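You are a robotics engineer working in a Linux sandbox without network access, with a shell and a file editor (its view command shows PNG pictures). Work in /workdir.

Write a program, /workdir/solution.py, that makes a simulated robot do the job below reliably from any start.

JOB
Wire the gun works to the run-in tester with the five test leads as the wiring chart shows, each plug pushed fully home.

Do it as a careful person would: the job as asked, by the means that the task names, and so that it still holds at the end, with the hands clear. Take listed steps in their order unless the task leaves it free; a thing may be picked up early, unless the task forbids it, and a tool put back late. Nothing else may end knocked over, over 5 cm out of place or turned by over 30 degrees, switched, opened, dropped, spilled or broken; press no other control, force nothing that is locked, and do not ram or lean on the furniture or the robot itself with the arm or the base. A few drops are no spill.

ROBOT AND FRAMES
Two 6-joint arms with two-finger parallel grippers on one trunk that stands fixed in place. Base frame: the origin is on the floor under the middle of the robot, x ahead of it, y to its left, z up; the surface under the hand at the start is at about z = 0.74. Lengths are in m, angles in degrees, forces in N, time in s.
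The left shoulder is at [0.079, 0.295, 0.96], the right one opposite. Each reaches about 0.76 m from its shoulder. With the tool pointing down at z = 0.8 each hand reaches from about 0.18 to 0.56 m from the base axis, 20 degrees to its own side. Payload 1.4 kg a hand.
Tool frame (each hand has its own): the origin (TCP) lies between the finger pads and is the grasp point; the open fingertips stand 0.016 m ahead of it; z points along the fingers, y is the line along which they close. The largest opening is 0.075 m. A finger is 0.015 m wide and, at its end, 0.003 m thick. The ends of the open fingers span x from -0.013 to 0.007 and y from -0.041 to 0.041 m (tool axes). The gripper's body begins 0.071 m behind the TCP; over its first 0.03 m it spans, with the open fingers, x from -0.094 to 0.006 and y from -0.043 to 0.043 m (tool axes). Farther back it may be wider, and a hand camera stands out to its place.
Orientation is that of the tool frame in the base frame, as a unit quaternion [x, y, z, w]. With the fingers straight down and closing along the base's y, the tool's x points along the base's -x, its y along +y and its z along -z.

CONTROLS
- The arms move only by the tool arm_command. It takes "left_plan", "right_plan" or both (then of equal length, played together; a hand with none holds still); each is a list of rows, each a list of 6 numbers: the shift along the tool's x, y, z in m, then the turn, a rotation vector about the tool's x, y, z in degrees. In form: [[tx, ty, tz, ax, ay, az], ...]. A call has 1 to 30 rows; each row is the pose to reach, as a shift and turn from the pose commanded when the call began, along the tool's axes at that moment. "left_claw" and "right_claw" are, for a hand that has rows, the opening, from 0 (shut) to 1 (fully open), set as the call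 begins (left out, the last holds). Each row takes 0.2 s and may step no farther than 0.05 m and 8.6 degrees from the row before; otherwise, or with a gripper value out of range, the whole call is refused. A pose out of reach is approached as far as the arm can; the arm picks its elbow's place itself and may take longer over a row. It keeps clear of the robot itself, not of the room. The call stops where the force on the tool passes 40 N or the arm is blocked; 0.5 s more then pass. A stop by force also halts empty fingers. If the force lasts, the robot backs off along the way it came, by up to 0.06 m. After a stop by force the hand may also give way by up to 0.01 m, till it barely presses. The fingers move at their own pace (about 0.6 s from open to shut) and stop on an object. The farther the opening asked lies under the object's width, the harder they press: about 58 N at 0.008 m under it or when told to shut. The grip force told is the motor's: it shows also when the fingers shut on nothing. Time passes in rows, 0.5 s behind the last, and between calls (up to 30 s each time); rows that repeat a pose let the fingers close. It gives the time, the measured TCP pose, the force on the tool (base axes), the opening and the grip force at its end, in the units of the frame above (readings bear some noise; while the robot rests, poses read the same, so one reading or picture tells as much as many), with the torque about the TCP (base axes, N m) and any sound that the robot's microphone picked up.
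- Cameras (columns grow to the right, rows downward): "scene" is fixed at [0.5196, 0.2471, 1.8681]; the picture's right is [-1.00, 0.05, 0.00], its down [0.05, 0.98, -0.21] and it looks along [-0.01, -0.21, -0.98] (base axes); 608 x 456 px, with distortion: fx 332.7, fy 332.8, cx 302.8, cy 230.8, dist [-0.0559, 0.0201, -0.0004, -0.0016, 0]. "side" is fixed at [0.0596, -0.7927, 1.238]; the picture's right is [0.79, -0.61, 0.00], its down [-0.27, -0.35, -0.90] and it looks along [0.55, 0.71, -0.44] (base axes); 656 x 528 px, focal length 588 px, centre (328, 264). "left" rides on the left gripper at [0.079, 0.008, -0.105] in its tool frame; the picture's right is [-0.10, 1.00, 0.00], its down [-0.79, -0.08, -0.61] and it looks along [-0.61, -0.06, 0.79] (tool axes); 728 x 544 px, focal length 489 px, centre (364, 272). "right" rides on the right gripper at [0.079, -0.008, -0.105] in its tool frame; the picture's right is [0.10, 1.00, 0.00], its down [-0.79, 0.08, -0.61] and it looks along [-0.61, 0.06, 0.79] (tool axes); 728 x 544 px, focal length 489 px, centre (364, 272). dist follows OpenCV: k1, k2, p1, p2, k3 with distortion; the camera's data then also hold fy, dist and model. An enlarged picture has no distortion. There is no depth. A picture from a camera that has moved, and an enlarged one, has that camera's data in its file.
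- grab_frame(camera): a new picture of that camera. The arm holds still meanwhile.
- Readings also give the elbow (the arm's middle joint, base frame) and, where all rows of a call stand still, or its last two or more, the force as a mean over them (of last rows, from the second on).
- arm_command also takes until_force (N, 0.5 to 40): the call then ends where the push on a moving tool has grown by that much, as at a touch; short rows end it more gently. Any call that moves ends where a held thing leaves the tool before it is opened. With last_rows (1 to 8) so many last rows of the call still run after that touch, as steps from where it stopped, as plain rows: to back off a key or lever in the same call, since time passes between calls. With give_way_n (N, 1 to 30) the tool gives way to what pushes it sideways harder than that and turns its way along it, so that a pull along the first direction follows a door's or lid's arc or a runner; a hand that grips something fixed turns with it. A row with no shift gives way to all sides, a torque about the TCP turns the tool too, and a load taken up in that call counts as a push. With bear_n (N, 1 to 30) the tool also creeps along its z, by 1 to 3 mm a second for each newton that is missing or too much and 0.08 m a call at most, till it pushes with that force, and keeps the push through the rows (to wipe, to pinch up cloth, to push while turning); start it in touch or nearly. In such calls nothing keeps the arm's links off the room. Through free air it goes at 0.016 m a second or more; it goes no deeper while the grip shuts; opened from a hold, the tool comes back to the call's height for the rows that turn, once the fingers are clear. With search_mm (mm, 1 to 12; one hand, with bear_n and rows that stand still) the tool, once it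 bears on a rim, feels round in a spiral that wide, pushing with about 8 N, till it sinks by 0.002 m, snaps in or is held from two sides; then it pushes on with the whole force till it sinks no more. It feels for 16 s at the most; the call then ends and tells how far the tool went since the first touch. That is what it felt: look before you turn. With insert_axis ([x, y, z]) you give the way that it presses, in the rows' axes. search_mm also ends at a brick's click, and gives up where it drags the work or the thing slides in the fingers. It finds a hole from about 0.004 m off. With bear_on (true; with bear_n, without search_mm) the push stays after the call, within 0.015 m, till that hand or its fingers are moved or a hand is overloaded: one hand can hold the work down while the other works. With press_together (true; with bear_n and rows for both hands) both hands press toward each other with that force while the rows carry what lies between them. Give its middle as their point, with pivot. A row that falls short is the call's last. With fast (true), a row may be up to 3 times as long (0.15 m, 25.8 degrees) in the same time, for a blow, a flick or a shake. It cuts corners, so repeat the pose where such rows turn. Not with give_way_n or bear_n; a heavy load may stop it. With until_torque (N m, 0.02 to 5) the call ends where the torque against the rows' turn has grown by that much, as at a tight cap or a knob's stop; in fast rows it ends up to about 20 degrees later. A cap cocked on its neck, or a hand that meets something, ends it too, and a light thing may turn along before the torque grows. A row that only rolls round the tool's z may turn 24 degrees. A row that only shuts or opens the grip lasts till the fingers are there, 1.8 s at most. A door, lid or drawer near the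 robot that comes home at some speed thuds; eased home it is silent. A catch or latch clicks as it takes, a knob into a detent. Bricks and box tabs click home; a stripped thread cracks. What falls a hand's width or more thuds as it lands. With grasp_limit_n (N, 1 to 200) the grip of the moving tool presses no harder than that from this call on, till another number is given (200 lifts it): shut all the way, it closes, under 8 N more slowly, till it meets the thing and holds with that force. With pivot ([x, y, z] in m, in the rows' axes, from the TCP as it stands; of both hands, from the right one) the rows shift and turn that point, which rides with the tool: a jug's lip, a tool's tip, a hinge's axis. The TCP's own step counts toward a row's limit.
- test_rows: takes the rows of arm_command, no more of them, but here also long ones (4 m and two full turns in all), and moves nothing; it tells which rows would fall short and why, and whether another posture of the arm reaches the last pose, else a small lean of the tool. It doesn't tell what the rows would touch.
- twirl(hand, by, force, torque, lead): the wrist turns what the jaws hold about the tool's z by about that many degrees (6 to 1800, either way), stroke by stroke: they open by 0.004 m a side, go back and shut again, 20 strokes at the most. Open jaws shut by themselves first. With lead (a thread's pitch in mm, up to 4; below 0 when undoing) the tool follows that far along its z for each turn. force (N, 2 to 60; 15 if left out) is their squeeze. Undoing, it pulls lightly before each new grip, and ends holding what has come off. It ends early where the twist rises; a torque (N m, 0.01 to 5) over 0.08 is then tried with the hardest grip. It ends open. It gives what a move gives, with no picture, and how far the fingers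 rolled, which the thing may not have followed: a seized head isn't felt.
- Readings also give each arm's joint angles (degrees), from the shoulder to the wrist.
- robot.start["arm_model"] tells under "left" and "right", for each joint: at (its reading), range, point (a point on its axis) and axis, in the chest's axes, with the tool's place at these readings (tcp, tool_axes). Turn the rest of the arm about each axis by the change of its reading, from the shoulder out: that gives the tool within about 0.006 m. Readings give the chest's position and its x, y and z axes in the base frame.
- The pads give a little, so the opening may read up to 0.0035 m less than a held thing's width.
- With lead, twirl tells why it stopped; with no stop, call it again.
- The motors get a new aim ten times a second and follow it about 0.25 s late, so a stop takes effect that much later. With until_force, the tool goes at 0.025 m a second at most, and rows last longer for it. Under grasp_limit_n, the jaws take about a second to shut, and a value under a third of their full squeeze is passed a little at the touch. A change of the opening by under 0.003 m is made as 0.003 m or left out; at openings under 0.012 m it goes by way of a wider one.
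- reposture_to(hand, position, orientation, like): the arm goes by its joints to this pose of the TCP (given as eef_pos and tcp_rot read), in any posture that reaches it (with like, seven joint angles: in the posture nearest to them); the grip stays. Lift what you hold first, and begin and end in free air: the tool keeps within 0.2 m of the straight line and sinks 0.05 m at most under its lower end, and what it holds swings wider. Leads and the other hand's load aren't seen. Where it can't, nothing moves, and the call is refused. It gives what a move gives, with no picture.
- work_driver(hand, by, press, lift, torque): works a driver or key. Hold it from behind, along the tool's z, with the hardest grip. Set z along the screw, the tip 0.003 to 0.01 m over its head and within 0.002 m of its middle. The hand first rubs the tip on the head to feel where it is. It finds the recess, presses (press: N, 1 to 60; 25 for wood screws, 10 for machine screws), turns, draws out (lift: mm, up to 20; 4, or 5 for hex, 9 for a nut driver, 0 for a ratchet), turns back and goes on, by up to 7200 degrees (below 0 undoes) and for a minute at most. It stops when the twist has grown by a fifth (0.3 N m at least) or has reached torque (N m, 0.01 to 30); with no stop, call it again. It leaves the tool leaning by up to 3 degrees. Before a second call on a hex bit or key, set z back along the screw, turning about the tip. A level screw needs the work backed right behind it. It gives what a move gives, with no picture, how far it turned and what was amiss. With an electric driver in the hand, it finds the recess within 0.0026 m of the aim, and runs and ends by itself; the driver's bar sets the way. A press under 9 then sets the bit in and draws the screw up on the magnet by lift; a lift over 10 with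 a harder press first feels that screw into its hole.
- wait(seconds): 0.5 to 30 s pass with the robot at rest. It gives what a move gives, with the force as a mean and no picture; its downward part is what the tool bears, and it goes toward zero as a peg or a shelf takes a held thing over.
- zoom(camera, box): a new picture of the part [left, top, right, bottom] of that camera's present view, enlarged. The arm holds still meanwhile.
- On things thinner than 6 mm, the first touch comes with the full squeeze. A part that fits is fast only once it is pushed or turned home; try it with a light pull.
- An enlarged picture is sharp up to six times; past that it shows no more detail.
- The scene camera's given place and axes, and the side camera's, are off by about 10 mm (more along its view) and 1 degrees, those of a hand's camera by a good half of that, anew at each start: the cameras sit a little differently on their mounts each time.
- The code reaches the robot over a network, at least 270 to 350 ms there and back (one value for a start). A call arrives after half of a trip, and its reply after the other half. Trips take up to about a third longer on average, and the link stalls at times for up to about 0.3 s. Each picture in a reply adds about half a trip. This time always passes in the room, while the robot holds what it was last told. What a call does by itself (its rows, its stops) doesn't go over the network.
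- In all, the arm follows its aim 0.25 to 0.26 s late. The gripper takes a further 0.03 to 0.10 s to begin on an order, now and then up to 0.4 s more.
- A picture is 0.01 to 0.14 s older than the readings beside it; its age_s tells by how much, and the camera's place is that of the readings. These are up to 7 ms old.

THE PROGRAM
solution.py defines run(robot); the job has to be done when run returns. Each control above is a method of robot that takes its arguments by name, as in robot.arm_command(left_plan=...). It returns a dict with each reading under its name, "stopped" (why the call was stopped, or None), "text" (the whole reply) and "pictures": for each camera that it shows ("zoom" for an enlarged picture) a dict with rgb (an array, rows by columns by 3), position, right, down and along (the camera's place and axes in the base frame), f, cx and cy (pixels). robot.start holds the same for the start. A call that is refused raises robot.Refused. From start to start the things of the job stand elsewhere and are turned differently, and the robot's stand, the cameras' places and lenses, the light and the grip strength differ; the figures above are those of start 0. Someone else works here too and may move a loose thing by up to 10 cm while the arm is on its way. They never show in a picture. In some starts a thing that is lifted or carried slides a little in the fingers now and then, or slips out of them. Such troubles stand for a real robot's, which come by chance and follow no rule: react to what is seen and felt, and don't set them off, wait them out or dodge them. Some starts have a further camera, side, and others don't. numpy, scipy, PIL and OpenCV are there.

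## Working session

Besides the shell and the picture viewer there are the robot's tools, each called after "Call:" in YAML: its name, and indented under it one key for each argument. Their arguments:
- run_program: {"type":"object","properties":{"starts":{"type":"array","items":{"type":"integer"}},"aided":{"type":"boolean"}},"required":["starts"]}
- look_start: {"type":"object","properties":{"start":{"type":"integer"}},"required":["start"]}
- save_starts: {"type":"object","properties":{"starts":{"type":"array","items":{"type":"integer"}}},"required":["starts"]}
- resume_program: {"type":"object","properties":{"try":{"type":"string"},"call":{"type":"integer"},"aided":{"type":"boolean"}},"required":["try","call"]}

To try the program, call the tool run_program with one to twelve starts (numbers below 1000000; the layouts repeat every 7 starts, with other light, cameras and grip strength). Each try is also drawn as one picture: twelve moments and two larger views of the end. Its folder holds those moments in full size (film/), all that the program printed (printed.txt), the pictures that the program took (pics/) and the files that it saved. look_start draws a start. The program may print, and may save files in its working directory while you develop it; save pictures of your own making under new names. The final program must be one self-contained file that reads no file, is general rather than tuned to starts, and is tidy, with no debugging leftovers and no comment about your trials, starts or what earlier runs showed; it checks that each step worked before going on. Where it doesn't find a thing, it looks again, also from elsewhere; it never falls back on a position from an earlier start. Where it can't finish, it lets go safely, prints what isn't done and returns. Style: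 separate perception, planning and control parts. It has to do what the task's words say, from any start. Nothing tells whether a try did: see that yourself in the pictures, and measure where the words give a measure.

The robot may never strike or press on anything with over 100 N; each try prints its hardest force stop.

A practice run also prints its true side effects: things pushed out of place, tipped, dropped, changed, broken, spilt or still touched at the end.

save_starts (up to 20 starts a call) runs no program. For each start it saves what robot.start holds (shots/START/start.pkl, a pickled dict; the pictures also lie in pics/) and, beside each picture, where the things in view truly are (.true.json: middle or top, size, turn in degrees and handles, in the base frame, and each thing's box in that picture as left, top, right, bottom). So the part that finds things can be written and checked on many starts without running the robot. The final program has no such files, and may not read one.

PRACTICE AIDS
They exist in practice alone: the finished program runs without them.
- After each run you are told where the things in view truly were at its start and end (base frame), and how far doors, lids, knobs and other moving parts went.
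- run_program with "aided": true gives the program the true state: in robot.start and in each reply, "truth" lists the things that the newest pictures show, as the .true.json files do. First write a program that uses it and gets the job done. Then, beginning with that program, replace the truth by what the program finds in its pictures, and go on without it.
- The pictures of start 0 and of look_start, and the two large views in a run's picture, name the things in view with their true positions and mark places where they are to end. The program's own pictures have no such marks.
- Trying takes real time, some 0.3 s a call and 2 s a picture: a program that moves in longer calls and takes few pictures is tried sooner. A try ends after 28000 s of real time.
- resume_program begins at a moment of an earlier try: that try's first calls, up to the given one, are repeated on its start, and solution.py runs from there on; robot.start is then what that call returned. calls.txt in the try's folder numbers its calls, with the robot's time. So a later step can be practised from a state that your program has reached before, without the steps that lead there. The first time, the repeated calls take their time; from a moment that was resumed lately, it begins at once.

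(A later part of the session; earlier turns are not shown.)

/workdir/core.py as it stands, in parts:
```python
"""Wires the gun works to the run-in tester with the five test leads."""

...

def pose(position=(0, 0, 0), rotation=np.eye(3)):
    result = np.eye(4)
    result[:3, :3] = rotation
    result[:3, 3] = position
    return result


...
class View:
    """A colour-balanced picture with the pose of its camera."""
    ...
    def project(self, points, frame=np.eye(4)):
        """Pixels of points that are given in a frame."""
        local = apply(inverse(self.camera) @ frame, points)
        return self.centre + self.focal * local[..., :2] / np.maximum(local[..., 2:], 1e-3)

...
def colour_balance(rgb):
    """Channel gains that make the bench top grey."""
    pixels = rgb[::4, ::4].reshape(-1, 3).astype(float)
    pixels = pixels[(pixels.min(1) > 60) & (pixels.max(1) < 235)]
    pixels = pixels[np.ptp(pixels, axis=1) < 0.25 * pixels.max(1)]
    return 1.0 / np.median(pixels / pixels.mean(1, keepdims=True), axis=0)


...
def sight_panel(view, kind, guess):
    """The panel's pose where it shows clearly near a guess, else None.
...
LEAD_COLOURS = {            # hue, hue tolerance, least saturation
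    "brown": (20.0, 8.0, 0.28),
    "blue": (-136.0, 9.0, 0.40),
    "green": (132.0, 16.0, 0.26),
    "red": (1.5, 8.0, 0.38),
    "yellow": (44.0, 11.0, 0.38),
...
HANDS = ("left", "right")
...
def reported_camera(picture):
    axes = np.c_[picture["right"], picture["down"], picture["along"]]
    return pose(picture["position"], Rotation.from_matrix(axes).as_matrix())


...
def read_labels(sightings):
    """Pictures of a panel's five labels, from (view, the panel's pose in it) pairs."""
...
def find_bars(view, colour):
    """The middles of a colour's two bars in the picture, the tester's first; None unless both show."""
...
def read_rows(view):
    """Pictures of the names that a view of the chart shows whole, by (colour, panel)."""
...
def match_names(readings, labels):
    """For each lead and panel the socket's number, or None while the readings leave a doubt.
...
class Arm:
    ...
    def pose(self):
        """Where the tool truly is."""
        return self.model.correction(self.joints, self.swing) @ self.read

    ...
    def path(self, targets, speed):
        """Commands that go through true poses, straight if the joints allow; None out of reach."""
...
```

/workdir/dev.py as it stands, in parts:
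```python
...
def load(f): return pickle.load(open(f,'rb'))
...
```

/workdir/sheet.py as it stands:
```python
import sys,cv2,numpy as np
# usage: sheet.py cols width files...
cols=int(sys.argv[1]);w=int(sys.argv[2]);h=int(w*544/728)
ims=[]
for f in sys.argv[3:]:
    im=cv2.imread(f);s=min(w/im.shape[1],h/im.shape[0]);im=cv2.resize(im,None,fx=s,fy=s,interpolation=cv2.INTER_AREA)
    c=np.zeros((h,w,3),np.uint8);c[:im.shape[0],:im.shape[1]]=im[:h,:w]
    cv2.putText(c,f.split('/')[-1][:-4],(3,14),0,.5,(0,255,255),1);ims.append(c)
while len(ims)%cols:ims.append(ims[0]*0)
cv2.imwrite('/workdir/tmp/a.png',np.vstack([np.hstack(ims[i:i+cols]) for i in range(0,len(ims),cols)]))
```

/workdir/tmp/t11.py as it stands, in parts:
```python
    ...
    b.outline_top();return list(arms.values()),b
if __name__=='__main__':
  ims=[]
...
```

View /workdir/tmp/a.png

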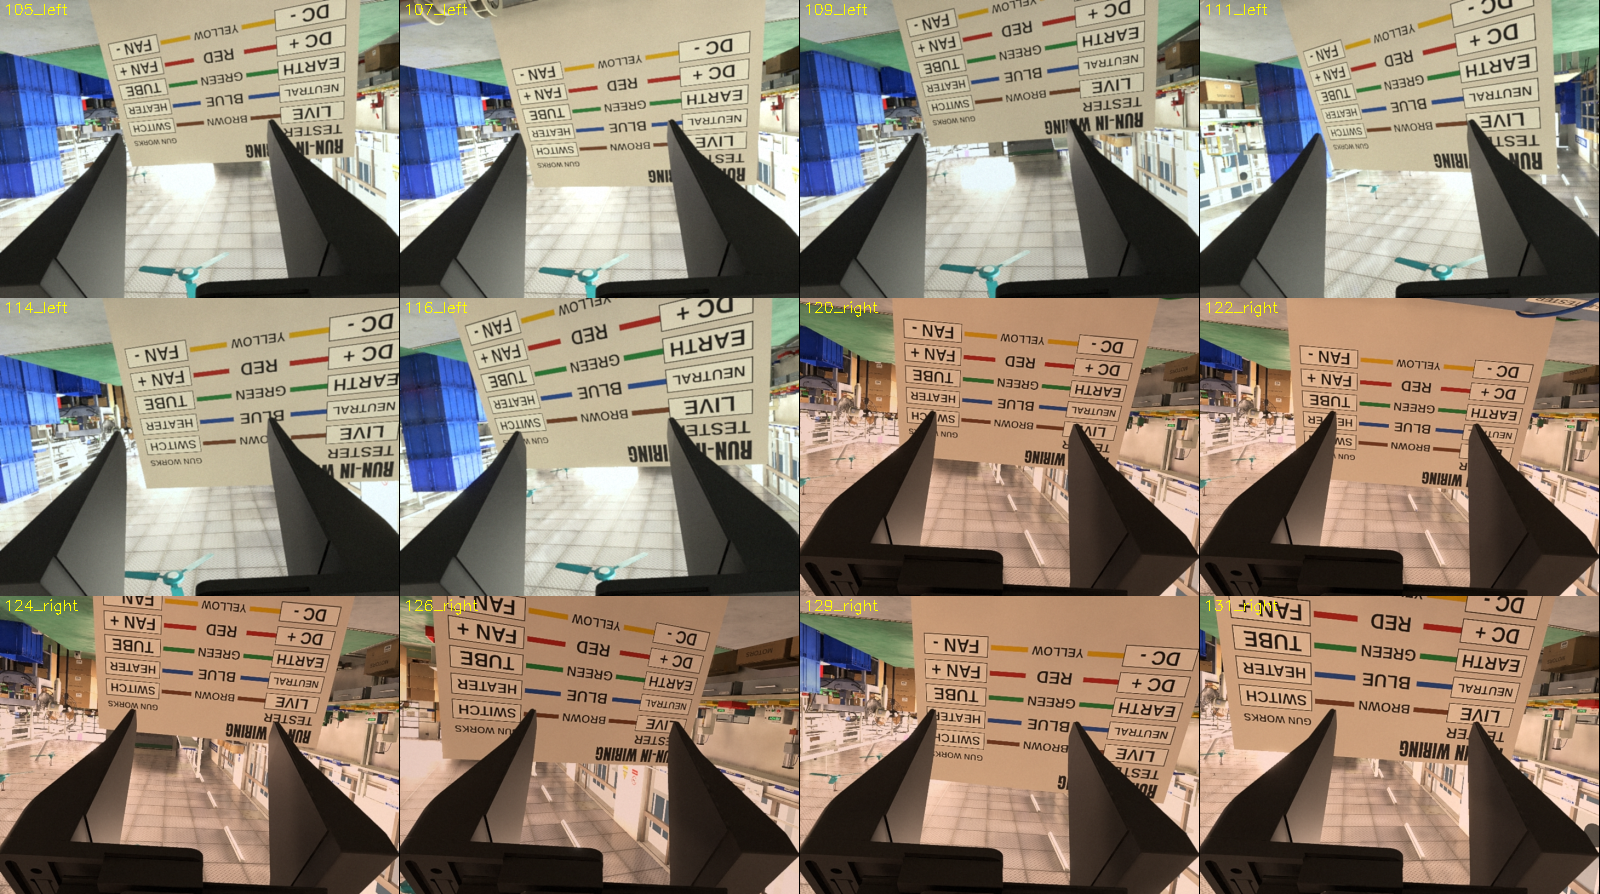

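```bash
cd /workdir && export OMP_NUM_THREADS=1 && cat > t_chart.py <<'EOF'
"""offline replay of label + chart reading from a clean run's pictures"""
import sys,json,glob,pickle,os
import core
from core import *
np.set_printoptions(precision=2,suppress=True,linewidth=200)
def pic(f):
    d=json.load(open(f[:-4]+'.json'));d['rgb']=cv2.imread(f)[:,:,::-1].copy();return d
def gather(run):
    cache='tmp/ch_'+os.path.basename(run)+'.pkl'
    if os.path.exists(cache): return pickle.load(open(cache,'rb'))
    fs=sorted(f for f in glob.glob(run+'/pics/*.png') if 'left' in f or 'right' in f)
    fs=sorted(fs,key=lambda f:int(os.path.basename(f).split('_')[0]))[2:]
    surv=[];chart=[]
    for f in fs:
        d=json.load(open(f[:-4]+'.json'))
        if d['along'][2]>-0.1 and d['position'][2]>0.9 and d['along'][0]>0.85: chart.append(f)
        elif chart: break
        else: surv.append(f)
    bal={h:np.median([colour_balance(pic(f)['rgb']) for f in surv if h in f],axis=0) for h in HANDS}
    nominal={'tester':pose([0.48,0.125,0.776]),'gun works':pose([0.48,-0.155,0.776])}
    S={k:[] for k in nominal}
    for f in surv:
        p=pic(f);v=View(p,reported_camera(p),bal['left' if 'left' in f else 'right'])
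        for k in nominal:
            u=v.project(nominal[k][:3,3])
            if abs(u[0]-364)<110 and abs(u[1]-130)<80:
                P=sight_panel(v,k,nominal[k])
                if P is not None: S[k].append((f,P))
    r=(bal,S,chart);pickle.dump(r,open(cache,'wb'));return r
def views(run):
    bal,S,chart=gather(run)
    V=lambda f:(lambda p:View(p,reported_camera(p),bal['left' if 'left' in f else 'right']))(pic(f))
    return {k:[(V(f),P) for f,P in s] for k,s in S.items()},[V(f) for f in chart],bal
if __name__=='__main__':
    core.note=print
    S,C,bal=views(sys.argv[1]);print(bal,{k:len(s) for k,s in S.items()})
    L={k:read_labels(s) for k,s in S.items()};R=[]
    for v in C:
        R.append(read_rows(v));print({c:find_bars(v,c) is not None for c in LEAD_COLOURS},len(R[-1]),match_names(R,L))
    ims=[np.vstack([l.reshape(20,96) for l in L[k]]) for k in L]
    cv2.imwrite('tmp/a.png',cv2.resize(np.uint8(np.clip(128-np.hstack(ims)*3000,0,255)),None,fx=4,fy=4))
EOF
python3 t_chart.py runs/044_start166
```

```text
{'left': array([0.97, 0.97, 1.07]), 'right': array([0.96, 1.02, 1.04])} {'tester': 6, 'gun works': 16}
names tester [0.87 0.05 0.96 0.97 0.  ]
{'brown': True, 'blue': True, 'green': True, 'red': True, 'yellow': True} 9 None
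names tester [0.87 0.05 0.96 0.97 0.  ]
{'brown': False, 'blue': False, 'green': True, 'red': True, 'yellow': True} 0 None
names tester [0.89 0.05 0.97 0.97 0.  ]
{'brown': True, 'blue': True, 'green': True, 'red': True, 'yellow': False} 7 None
names tester [0.89 0.05 0.97 0.97 0.  ]
{'brown': True, 'blue': True, 'green': True, 'red': True, 'yellow': True} 9 None
names tester [0.89 0.05 0.97 0.97 0.  ]
{'brown': True, 'blue': True, 'green': True, 'red': True, 'yellow': True} 6 None
names tester [0.89 0.06 0.97 0.97 0.  ]
{'brown': True, 'blue': True, 'green': True, 'red': True, 'yellow': False} 7 None
names tester [0.89 0.06 0.97 0.97 0.  ]
{'brown': False, 'blue': False, 'green': False, 'red': False, 'yellow': False} 0 None
names tester [0.89 0.06 0.97 0.97 0.  ]
{'brown': False, 'blue': False, 'green': False, 'red': False, 'yellow': False} 0 None
names tester [0.89 0.06 0.97 0.97 0.  ]
{'brown': False, 'blue': False, 'green': False, 'red': False, 'yellow': False} 0 None
names tester [0.89 0.06 0.97 0.97 0.  ]
{'brown': False, 'blue': False, 'green': False, 'red': False, 'yellow': False} 0 None
names tester [0.89 0.06 0.97 0.97 0.  ]
{'brown': False, 'blue': False, 'green': False, 'red': False, 'yellow': False} 0 None
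names tester [0.89 0.06 0.97 0.97 0.  ]
{'brown': False, 'blue': False, 'green': False, 'red': False, 'yellow': False} 0 None
```

```bash
cd /workdir && export OMP_NUM_THREADS=1 && P=runs/044_start166/pics; cp tmp/a.png tmp/b.png; python3 sheet.py 4 400 $P/008_left.png $P/010_left.png $P/012_left.png $P/015_left.png $P/018_left.png $P/020_left.png $P/023_left.png $P/025_left.png $P/028_left.png $P/030_left.png $P/064_right.png $P/067_right.png $P/069_right.png $P/074_right.png $P/096_right.png tmp/b.png
```

```text
(no output)
```

View /workdir/tmp/a.png

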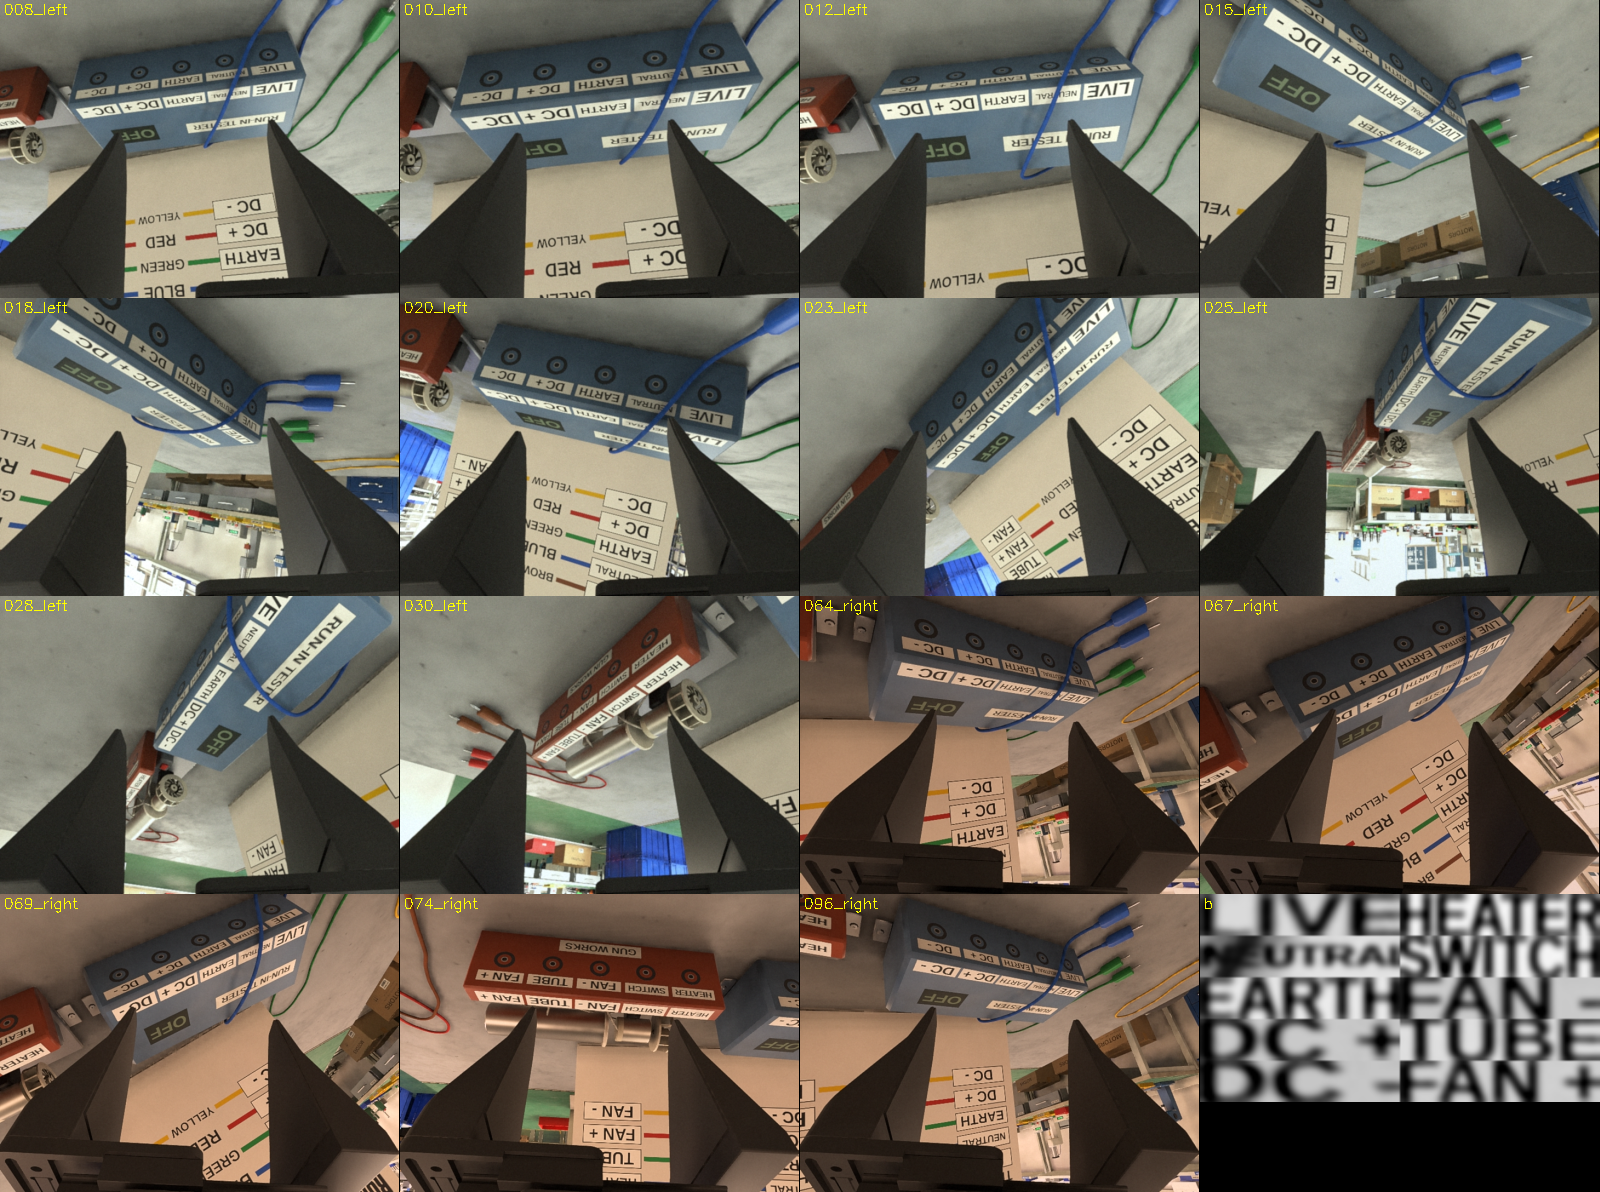

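```bash
cd /workdir && export OMP_NUM_THREADS=1 && cat > zooms.py <<'EOF'
"""list the enlarged pictures of a clean run that look at a point"""
import sys,json,glob,os,numpy as np
run=sys.argv[1];pt=np.array(list(map(float,sys.argv[2:5])))
for f in sorted(glob.glob(run+'/pics/*zoom*.json'),key=lambda f:int(os.path.basename(f).split('_')[0])):
    d=json.load(open(f));r=pt-np.array(d['position']);z=r@d['along']
    u=d['cx']+d['f']*(r@d['right'])/z;v=d['cy']+d['f']*(r@d['down'])/z
    if z>0 and abs(u-364)<150 and abs(v-272)<150: print(f[:-5]+'.png',end=' ')
EOF
ls runs/044_start165/pics | sed -n 200,206p; python3 zooms.py runs/044_start165 0.467 0.081 0.776 | sed 's#runs/044_start165/pics/##g'; echo;  python3 zooms.py runs/044_start172 0.467 0.081 0.776 | sed 's#runs/044_start172/pics/##g'
```

```text
1185_left.png
1187_left.json
1187_left.png
1189_left.json
1189_left.png
1191_left.json
1191_left.png
691_zoom.png 697_zoom.png 708_zoom.png 723_zoom.png 789_zoom.png 794_zoom.png 806_zoom.png 820_zoom.png 885_zoom.png 890_zoom.png 900_zoom.png 917_zoom.png 983_zoom.png 988_zoom.png 999_zoom.png 1014_zoom.png 1029_zoom.png 1247_zoom.png 1263_zoom.png 
737_zoom.png 742_zoom.png 753_zoom.png 770_zoom.png 834_zoom.png 839_zoom.png 851_zoom.png 865_zoom.png 928_zoom.png 933_zoom.png 945_zoom.png 958_zoom.png 1043_zoom.png 1052_zoom.png 1060_zoom.png 1063_zoom.png 1077_zoom.png 1092_zoom.png 1309_zoom.png 1324_zoom.png 1338_zoom.png 1370_zoom.png 1387_zoom.png 1401_zoom.png 1433_zoom.png 1447_zoom.png 1463_zoom.png 1495_zoom.png 1509_zoom.png 1523_zoom.png 1556_zoom.png 1570_zoom.png 1584_zoom.png 1616_zoom.png 1631_zoom.png 1645_zoom.png 
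```

View /workdir/runs/044_start165/film.png

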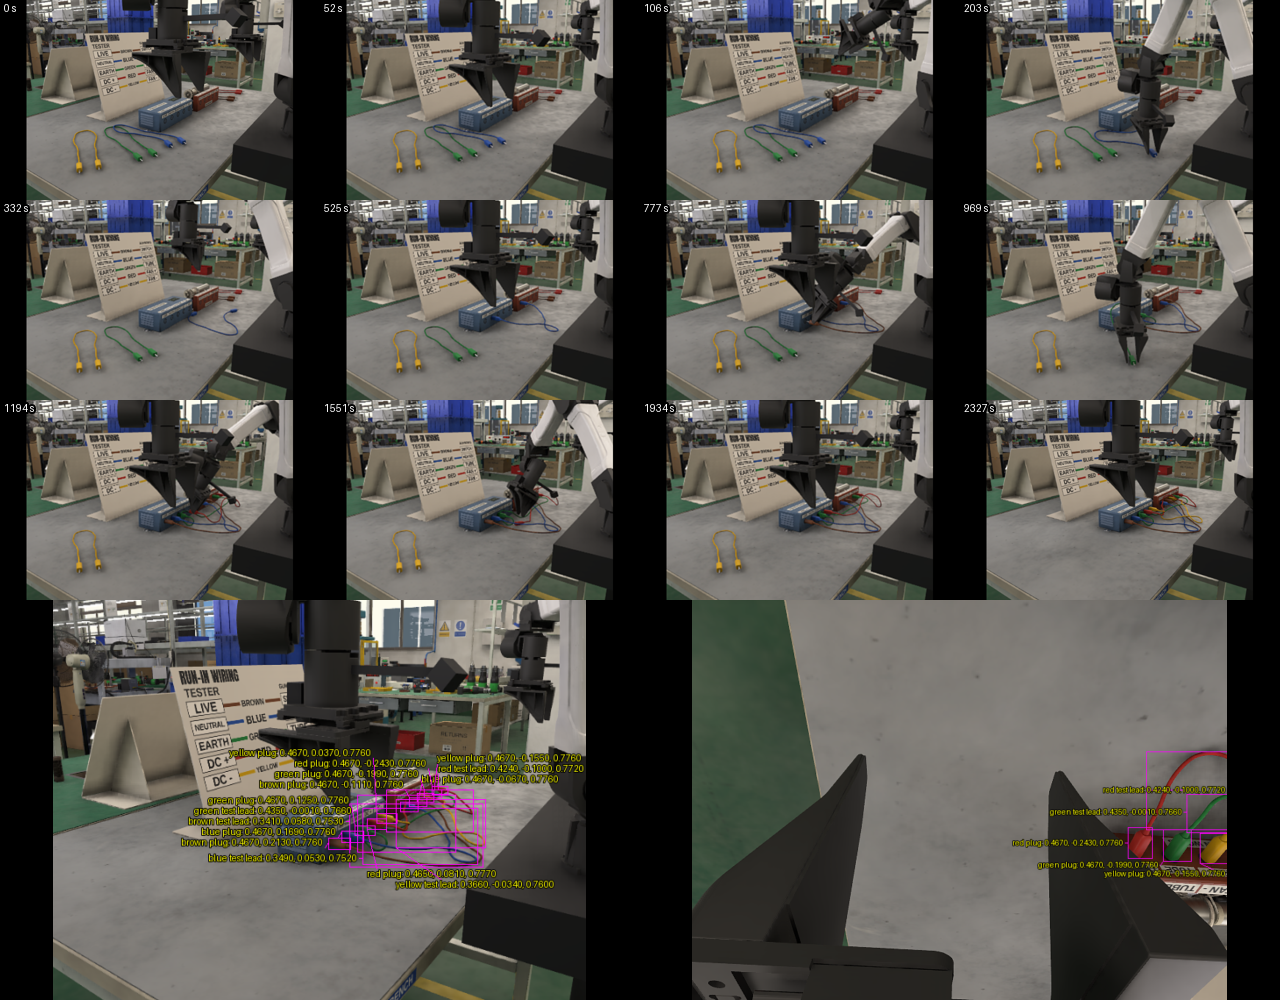

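```bash
cd /workdir && P=runs/044_start165/pics; Q=runs/044_start172/pics; python3 sheet.py 4 400 $P/691_zoom.png $P/697_zoom.png $P/708_zoom.png $P/723_zoom.png $P/789_zoom.png $P/806_zoom.png $P/900_zoom.png $P/1014_zoom.png $P/1029_zoom.png $P/1247_zoom.png $P/1263_zoom.png $Q/737_zoom.png $Q/753_zoom.png $Q/770_zoom.png $Q/1077_zoom.png $Q/1645_zoom.png; ls $P | grep png | sort -n | awk -F_ '$1>660 && $1<830' | tr '\n' ' '
```

```text
661_right.png 665_right.png 666_zoom.png 668_right.png 670_right.png 672_right.png 674_right.png 676_right.png 678_right.png 680_zoom.png 683_zoom.png 685_zoom.png 688_right.png 690_right.png 691_zoom.png 697_zoom.png 698_right.png 707_left.png 708_zoom.png 710_left.png 722_left.png 723_zoom.png 724_left.png 726_left.png 728_left.png 730_left.png 732_left.png 734_left.png 737_right.png 739_right.png 741_right.png 743_right.png 745_right.png 747_right.png 766_right.png 768_right.png 770_right.png 772_right.png 774_right.png 776_right.png 778_zoom.png 781_zoom.png 783_zoom.png 786_right.png 788_right.png 789_zoom.png 794_zoom.png 795_right.png 805_left.png 806_zoom.png 808_left.png 819_left.png 820_zoom.png 821_left.png 823_left.png 825_left.png 827_left.png 
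```

View /workdir/tmp/a.png

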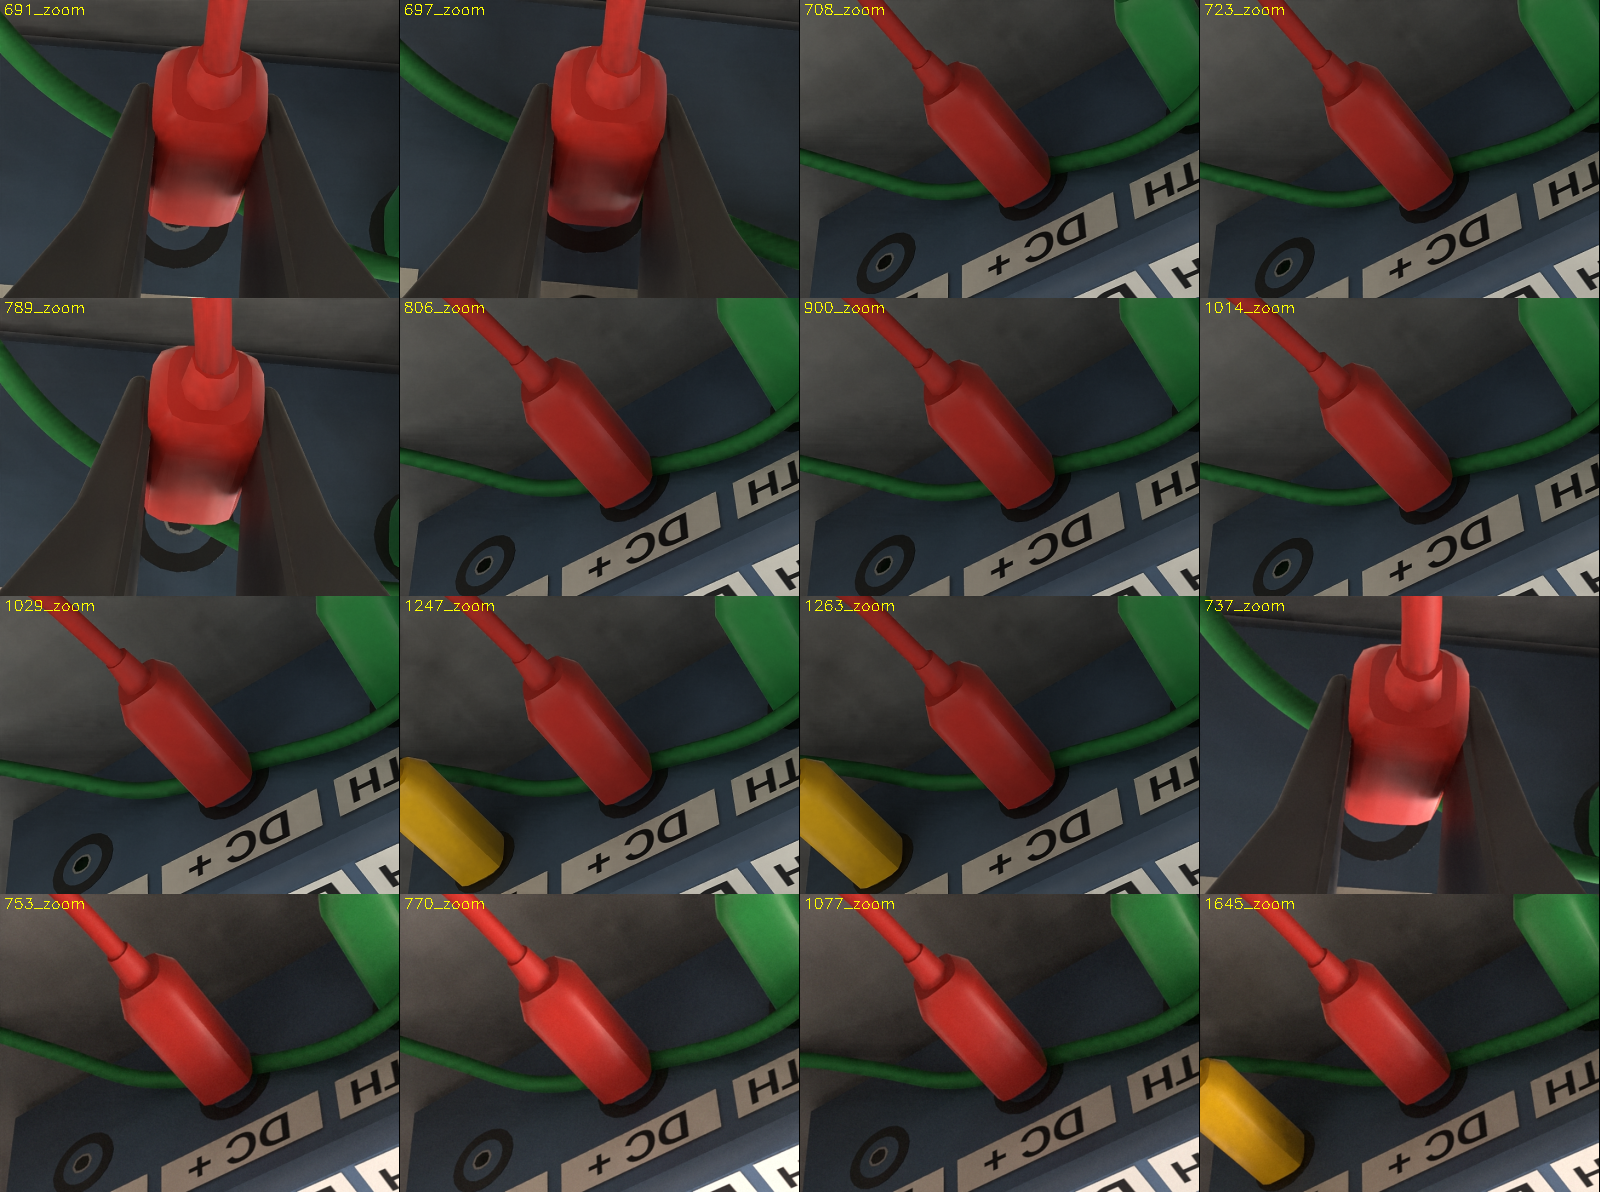

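```bash
cd /workdir && P=runs/044_start165/pics; ls $P | grep png | sort -n | awk -F_ '$1>440 && $1<661' | tr '\n' ' '; python3 sheet.py 3 530 $P/707_left.png $P/724_left.png $P/688_right.png $P/728_left.png $P/732_left.png $P/734_left.png $P/745_right.png $P/747_right.png $P/1246_left.png
```

```text
444_right.png 446_right.png 448_zoom.png 451_zoom.png 453_zoom.png 456_right.png 458_right.png 459_zoom.png 477_zoom.png 478_right.png 482_right.png 483_zoom.png 485_right.png 488_right.png 490_right.png 492_right.png 494_right.png 497_left.png 499_left.png 501_left.png 503_left.png 505_left.png 508_left.png 510_zoom.png 521_left.png 523_left.png 525_zoom.png 528_zoom.png 530_zoom.png 534_left.png 536_left.png 537_zoom.png 542_zoom.png 543_left.png 547_left.png 548_zoom.png 550_left.png 552_left.png 554_left.png 556_left.png 558_left.png 560_left.png 562_zoom.png 574_left.png 576_left.png 578_zoom.png 581_zoom.png 583_zoom.png 586_left.png 588_left.png 589_zoom.png 595_zoom.png 596_left.png 600_left.png 601_zoom.png 603_left.png 605_left.png 607_left.png 609_left.png 611_left.png 614_right.png 616_right.png 618_right.png 620_right.png 622_right.png 624_right.png 626_zoom.png 638_right.png 640_right.png 642_zoom.png 646_zoom.png 648_zoom.png 651_right.png 653_right.png 654_zoom.png 660_zoom.png 
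```

View /workdir/tmp/a.png

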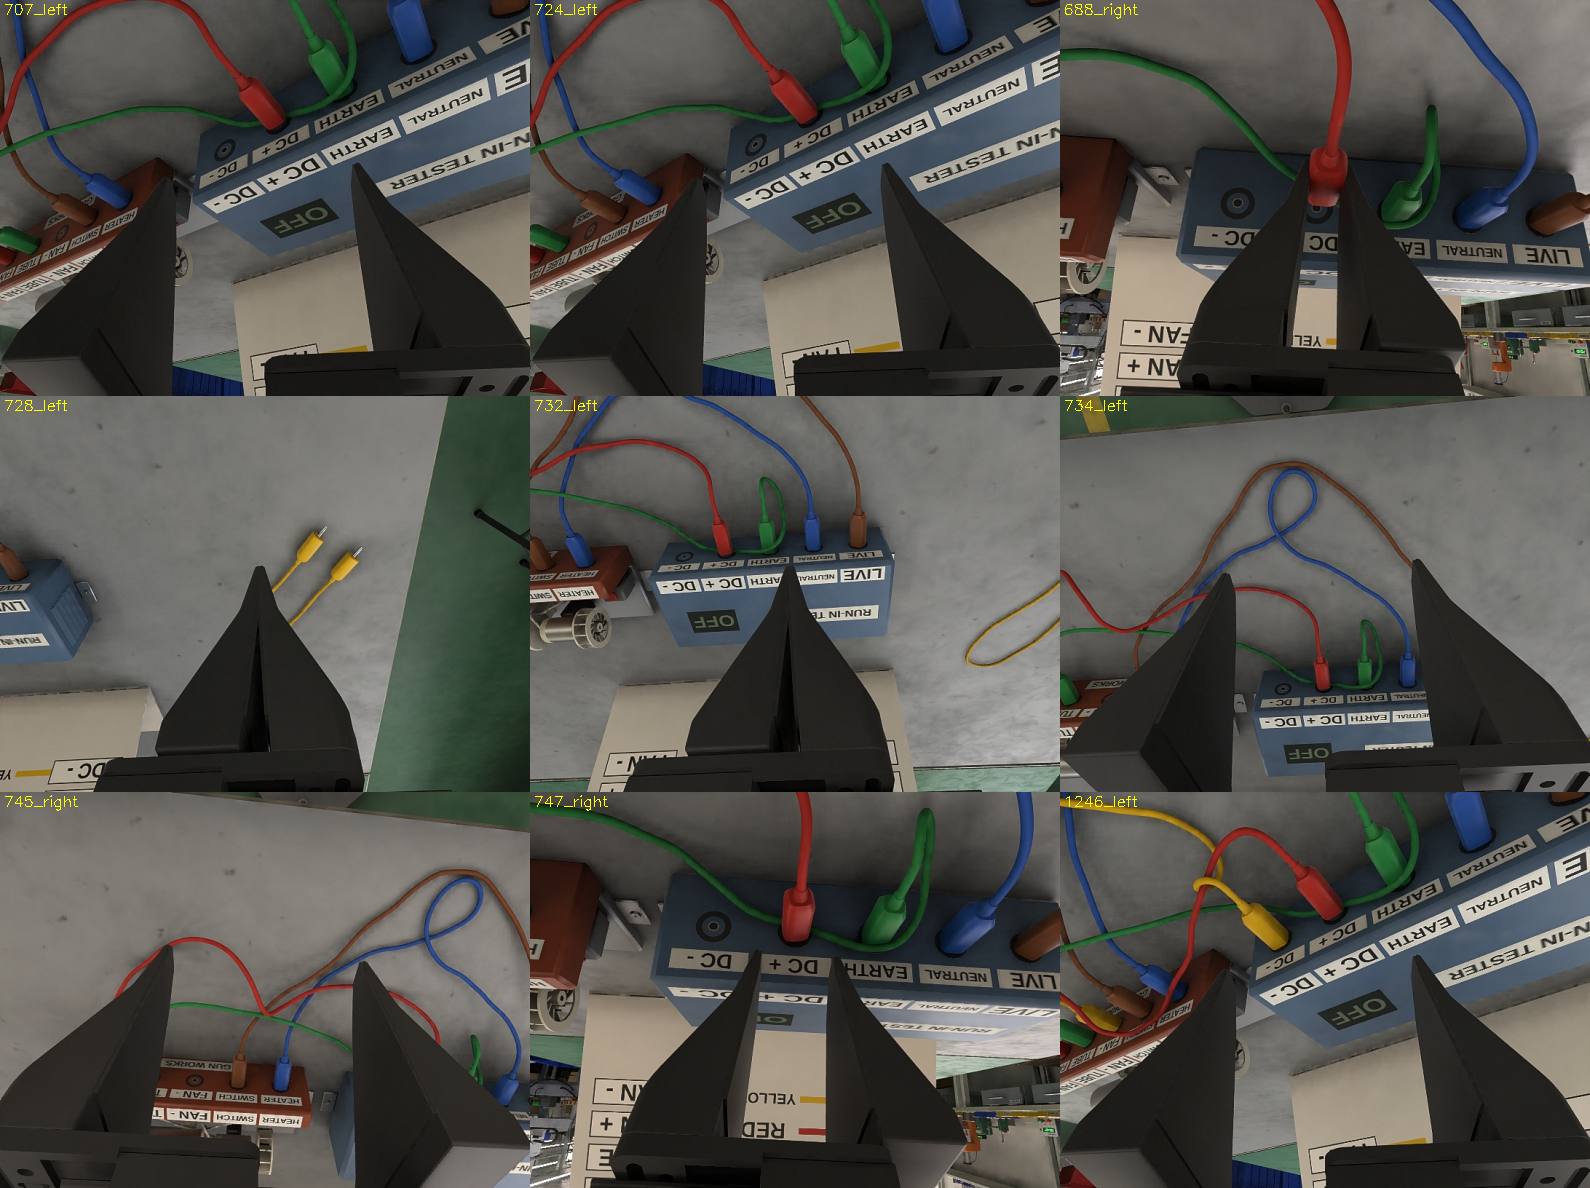

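```bash
cd /workdir && P=runs/044_start165/pics; python3 sheet.py 4 400 $P/499_left.png $P/503_left.png $P/508_left.png $P/521_left.png $P/534_left.png $P/547_left.png $P/550_left.png $P/552_left.png $P/556_left.png $P/558_left.png $P/560_left.png $P/574_left.png $P/586_left.png $P/600_left.png $P/609_left.png $P/611_left.png; python3 - <<'EOF'
import json
for k in (508,521,534,547,560,574,586,600):
    d=json.load(open(f'/workdir/runs/044_start165/pics/{k}_left.json'));print(k,d['position'],d['along'])
EOF
```

```text
508 [0.3449, 0.4639, 0.9147] [0.6148, -0.2584, -0.7451]
521 [0.3174, 0.4888, 0.9938] [0.548, 0.291, -0.7842]
534 [0.2939, 0.1256, 0.8393] [0.9412, -0.0168, -0.3373]
547 [0.3077, 0.1255, 0.8794] [0.9423, -0.0271, -0.3337]
560 [0.2772, 0.4542, 0.9126] [0.4561, -0.4787, -0.7502]
574 [0.3627, 0.3945, 0.9944] [0.5973, 0.1567, -0.7866]
586 [0.2913, -0.1727, 0.837] [0.9319, -0.1738, -0.3185]
600 [0.3047, -0.1717, 0.8767] [0.9211, -0.1934, -0.3378]
```

View /workdir/tmp/a.png

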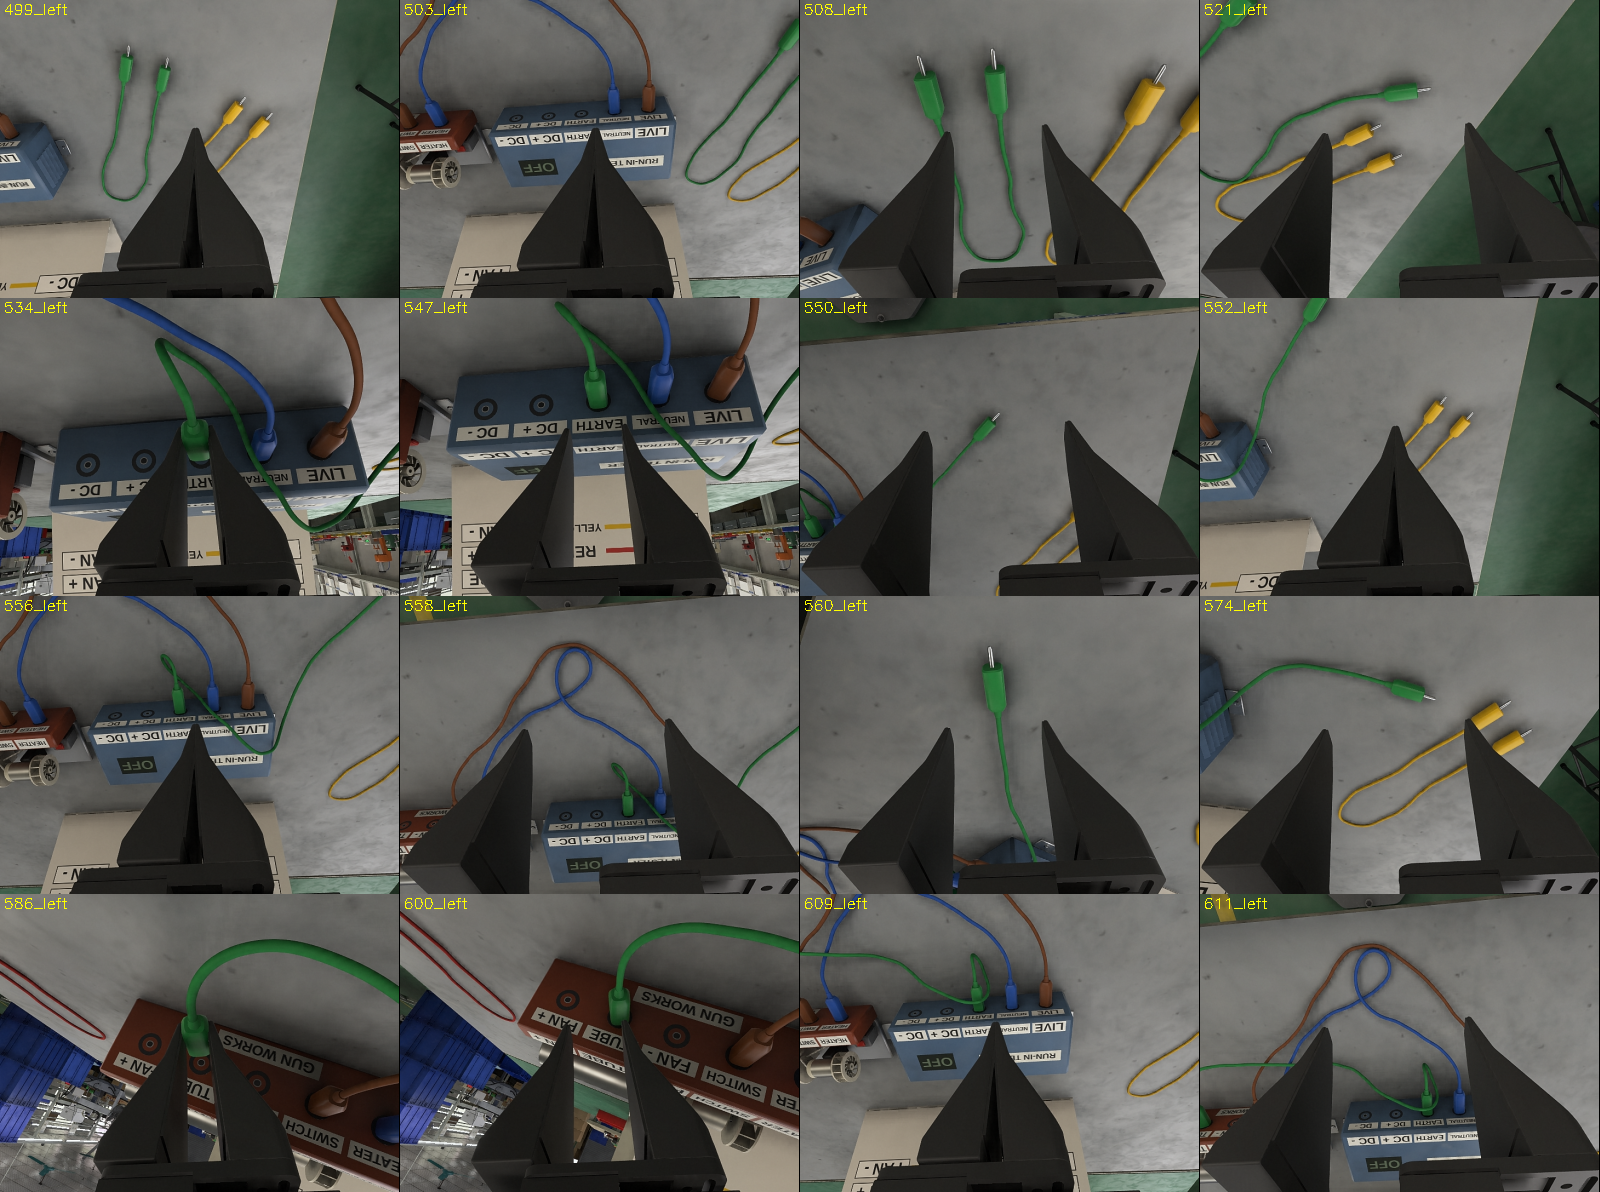

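```bash
cd /workdir && cat > lastview.py <<'EOF'
import sys,json,glob,os,numpy as np
pt=np.array(list(map(float,sys.argv[2:4]))+[0.776])
for run in sorted(glob.glob(sys.argv[1]),key=lambda r:(int(r.split('start')[1])%7,r)):
    best=None
    for f in sorted(glob.glob(run+'/pics/*t.json'),key=lambda f:int(os.path.basename(f).split('_')[0])):
        d=json.load(open(f));r=pt-np.array(d['position']);z=r@d['along']
        u=d['cx']+d['f']*(r@d['right'])/z;v=d['cy']+d['f']*(r@d['down'])/z
        if z>0 and abs(u-364)<40 and abs(v-150)<40: best=f
    if best:
        import cv2
        n=run.split('start')[1];cv2.imwrite(f'tmp/L{int(n)%7}_{n}.png',cv2.imread(best[:-5]+'.png')[:330,100:640]);print(f'tmp/L{int(n)%7}_{n}.png',end=' ')
EOF
python3 sheet.py 6 300 $(python3 lastview.py 'runs/04[14]_start*' 0.467 0.125)
```

```text
(no output)
```

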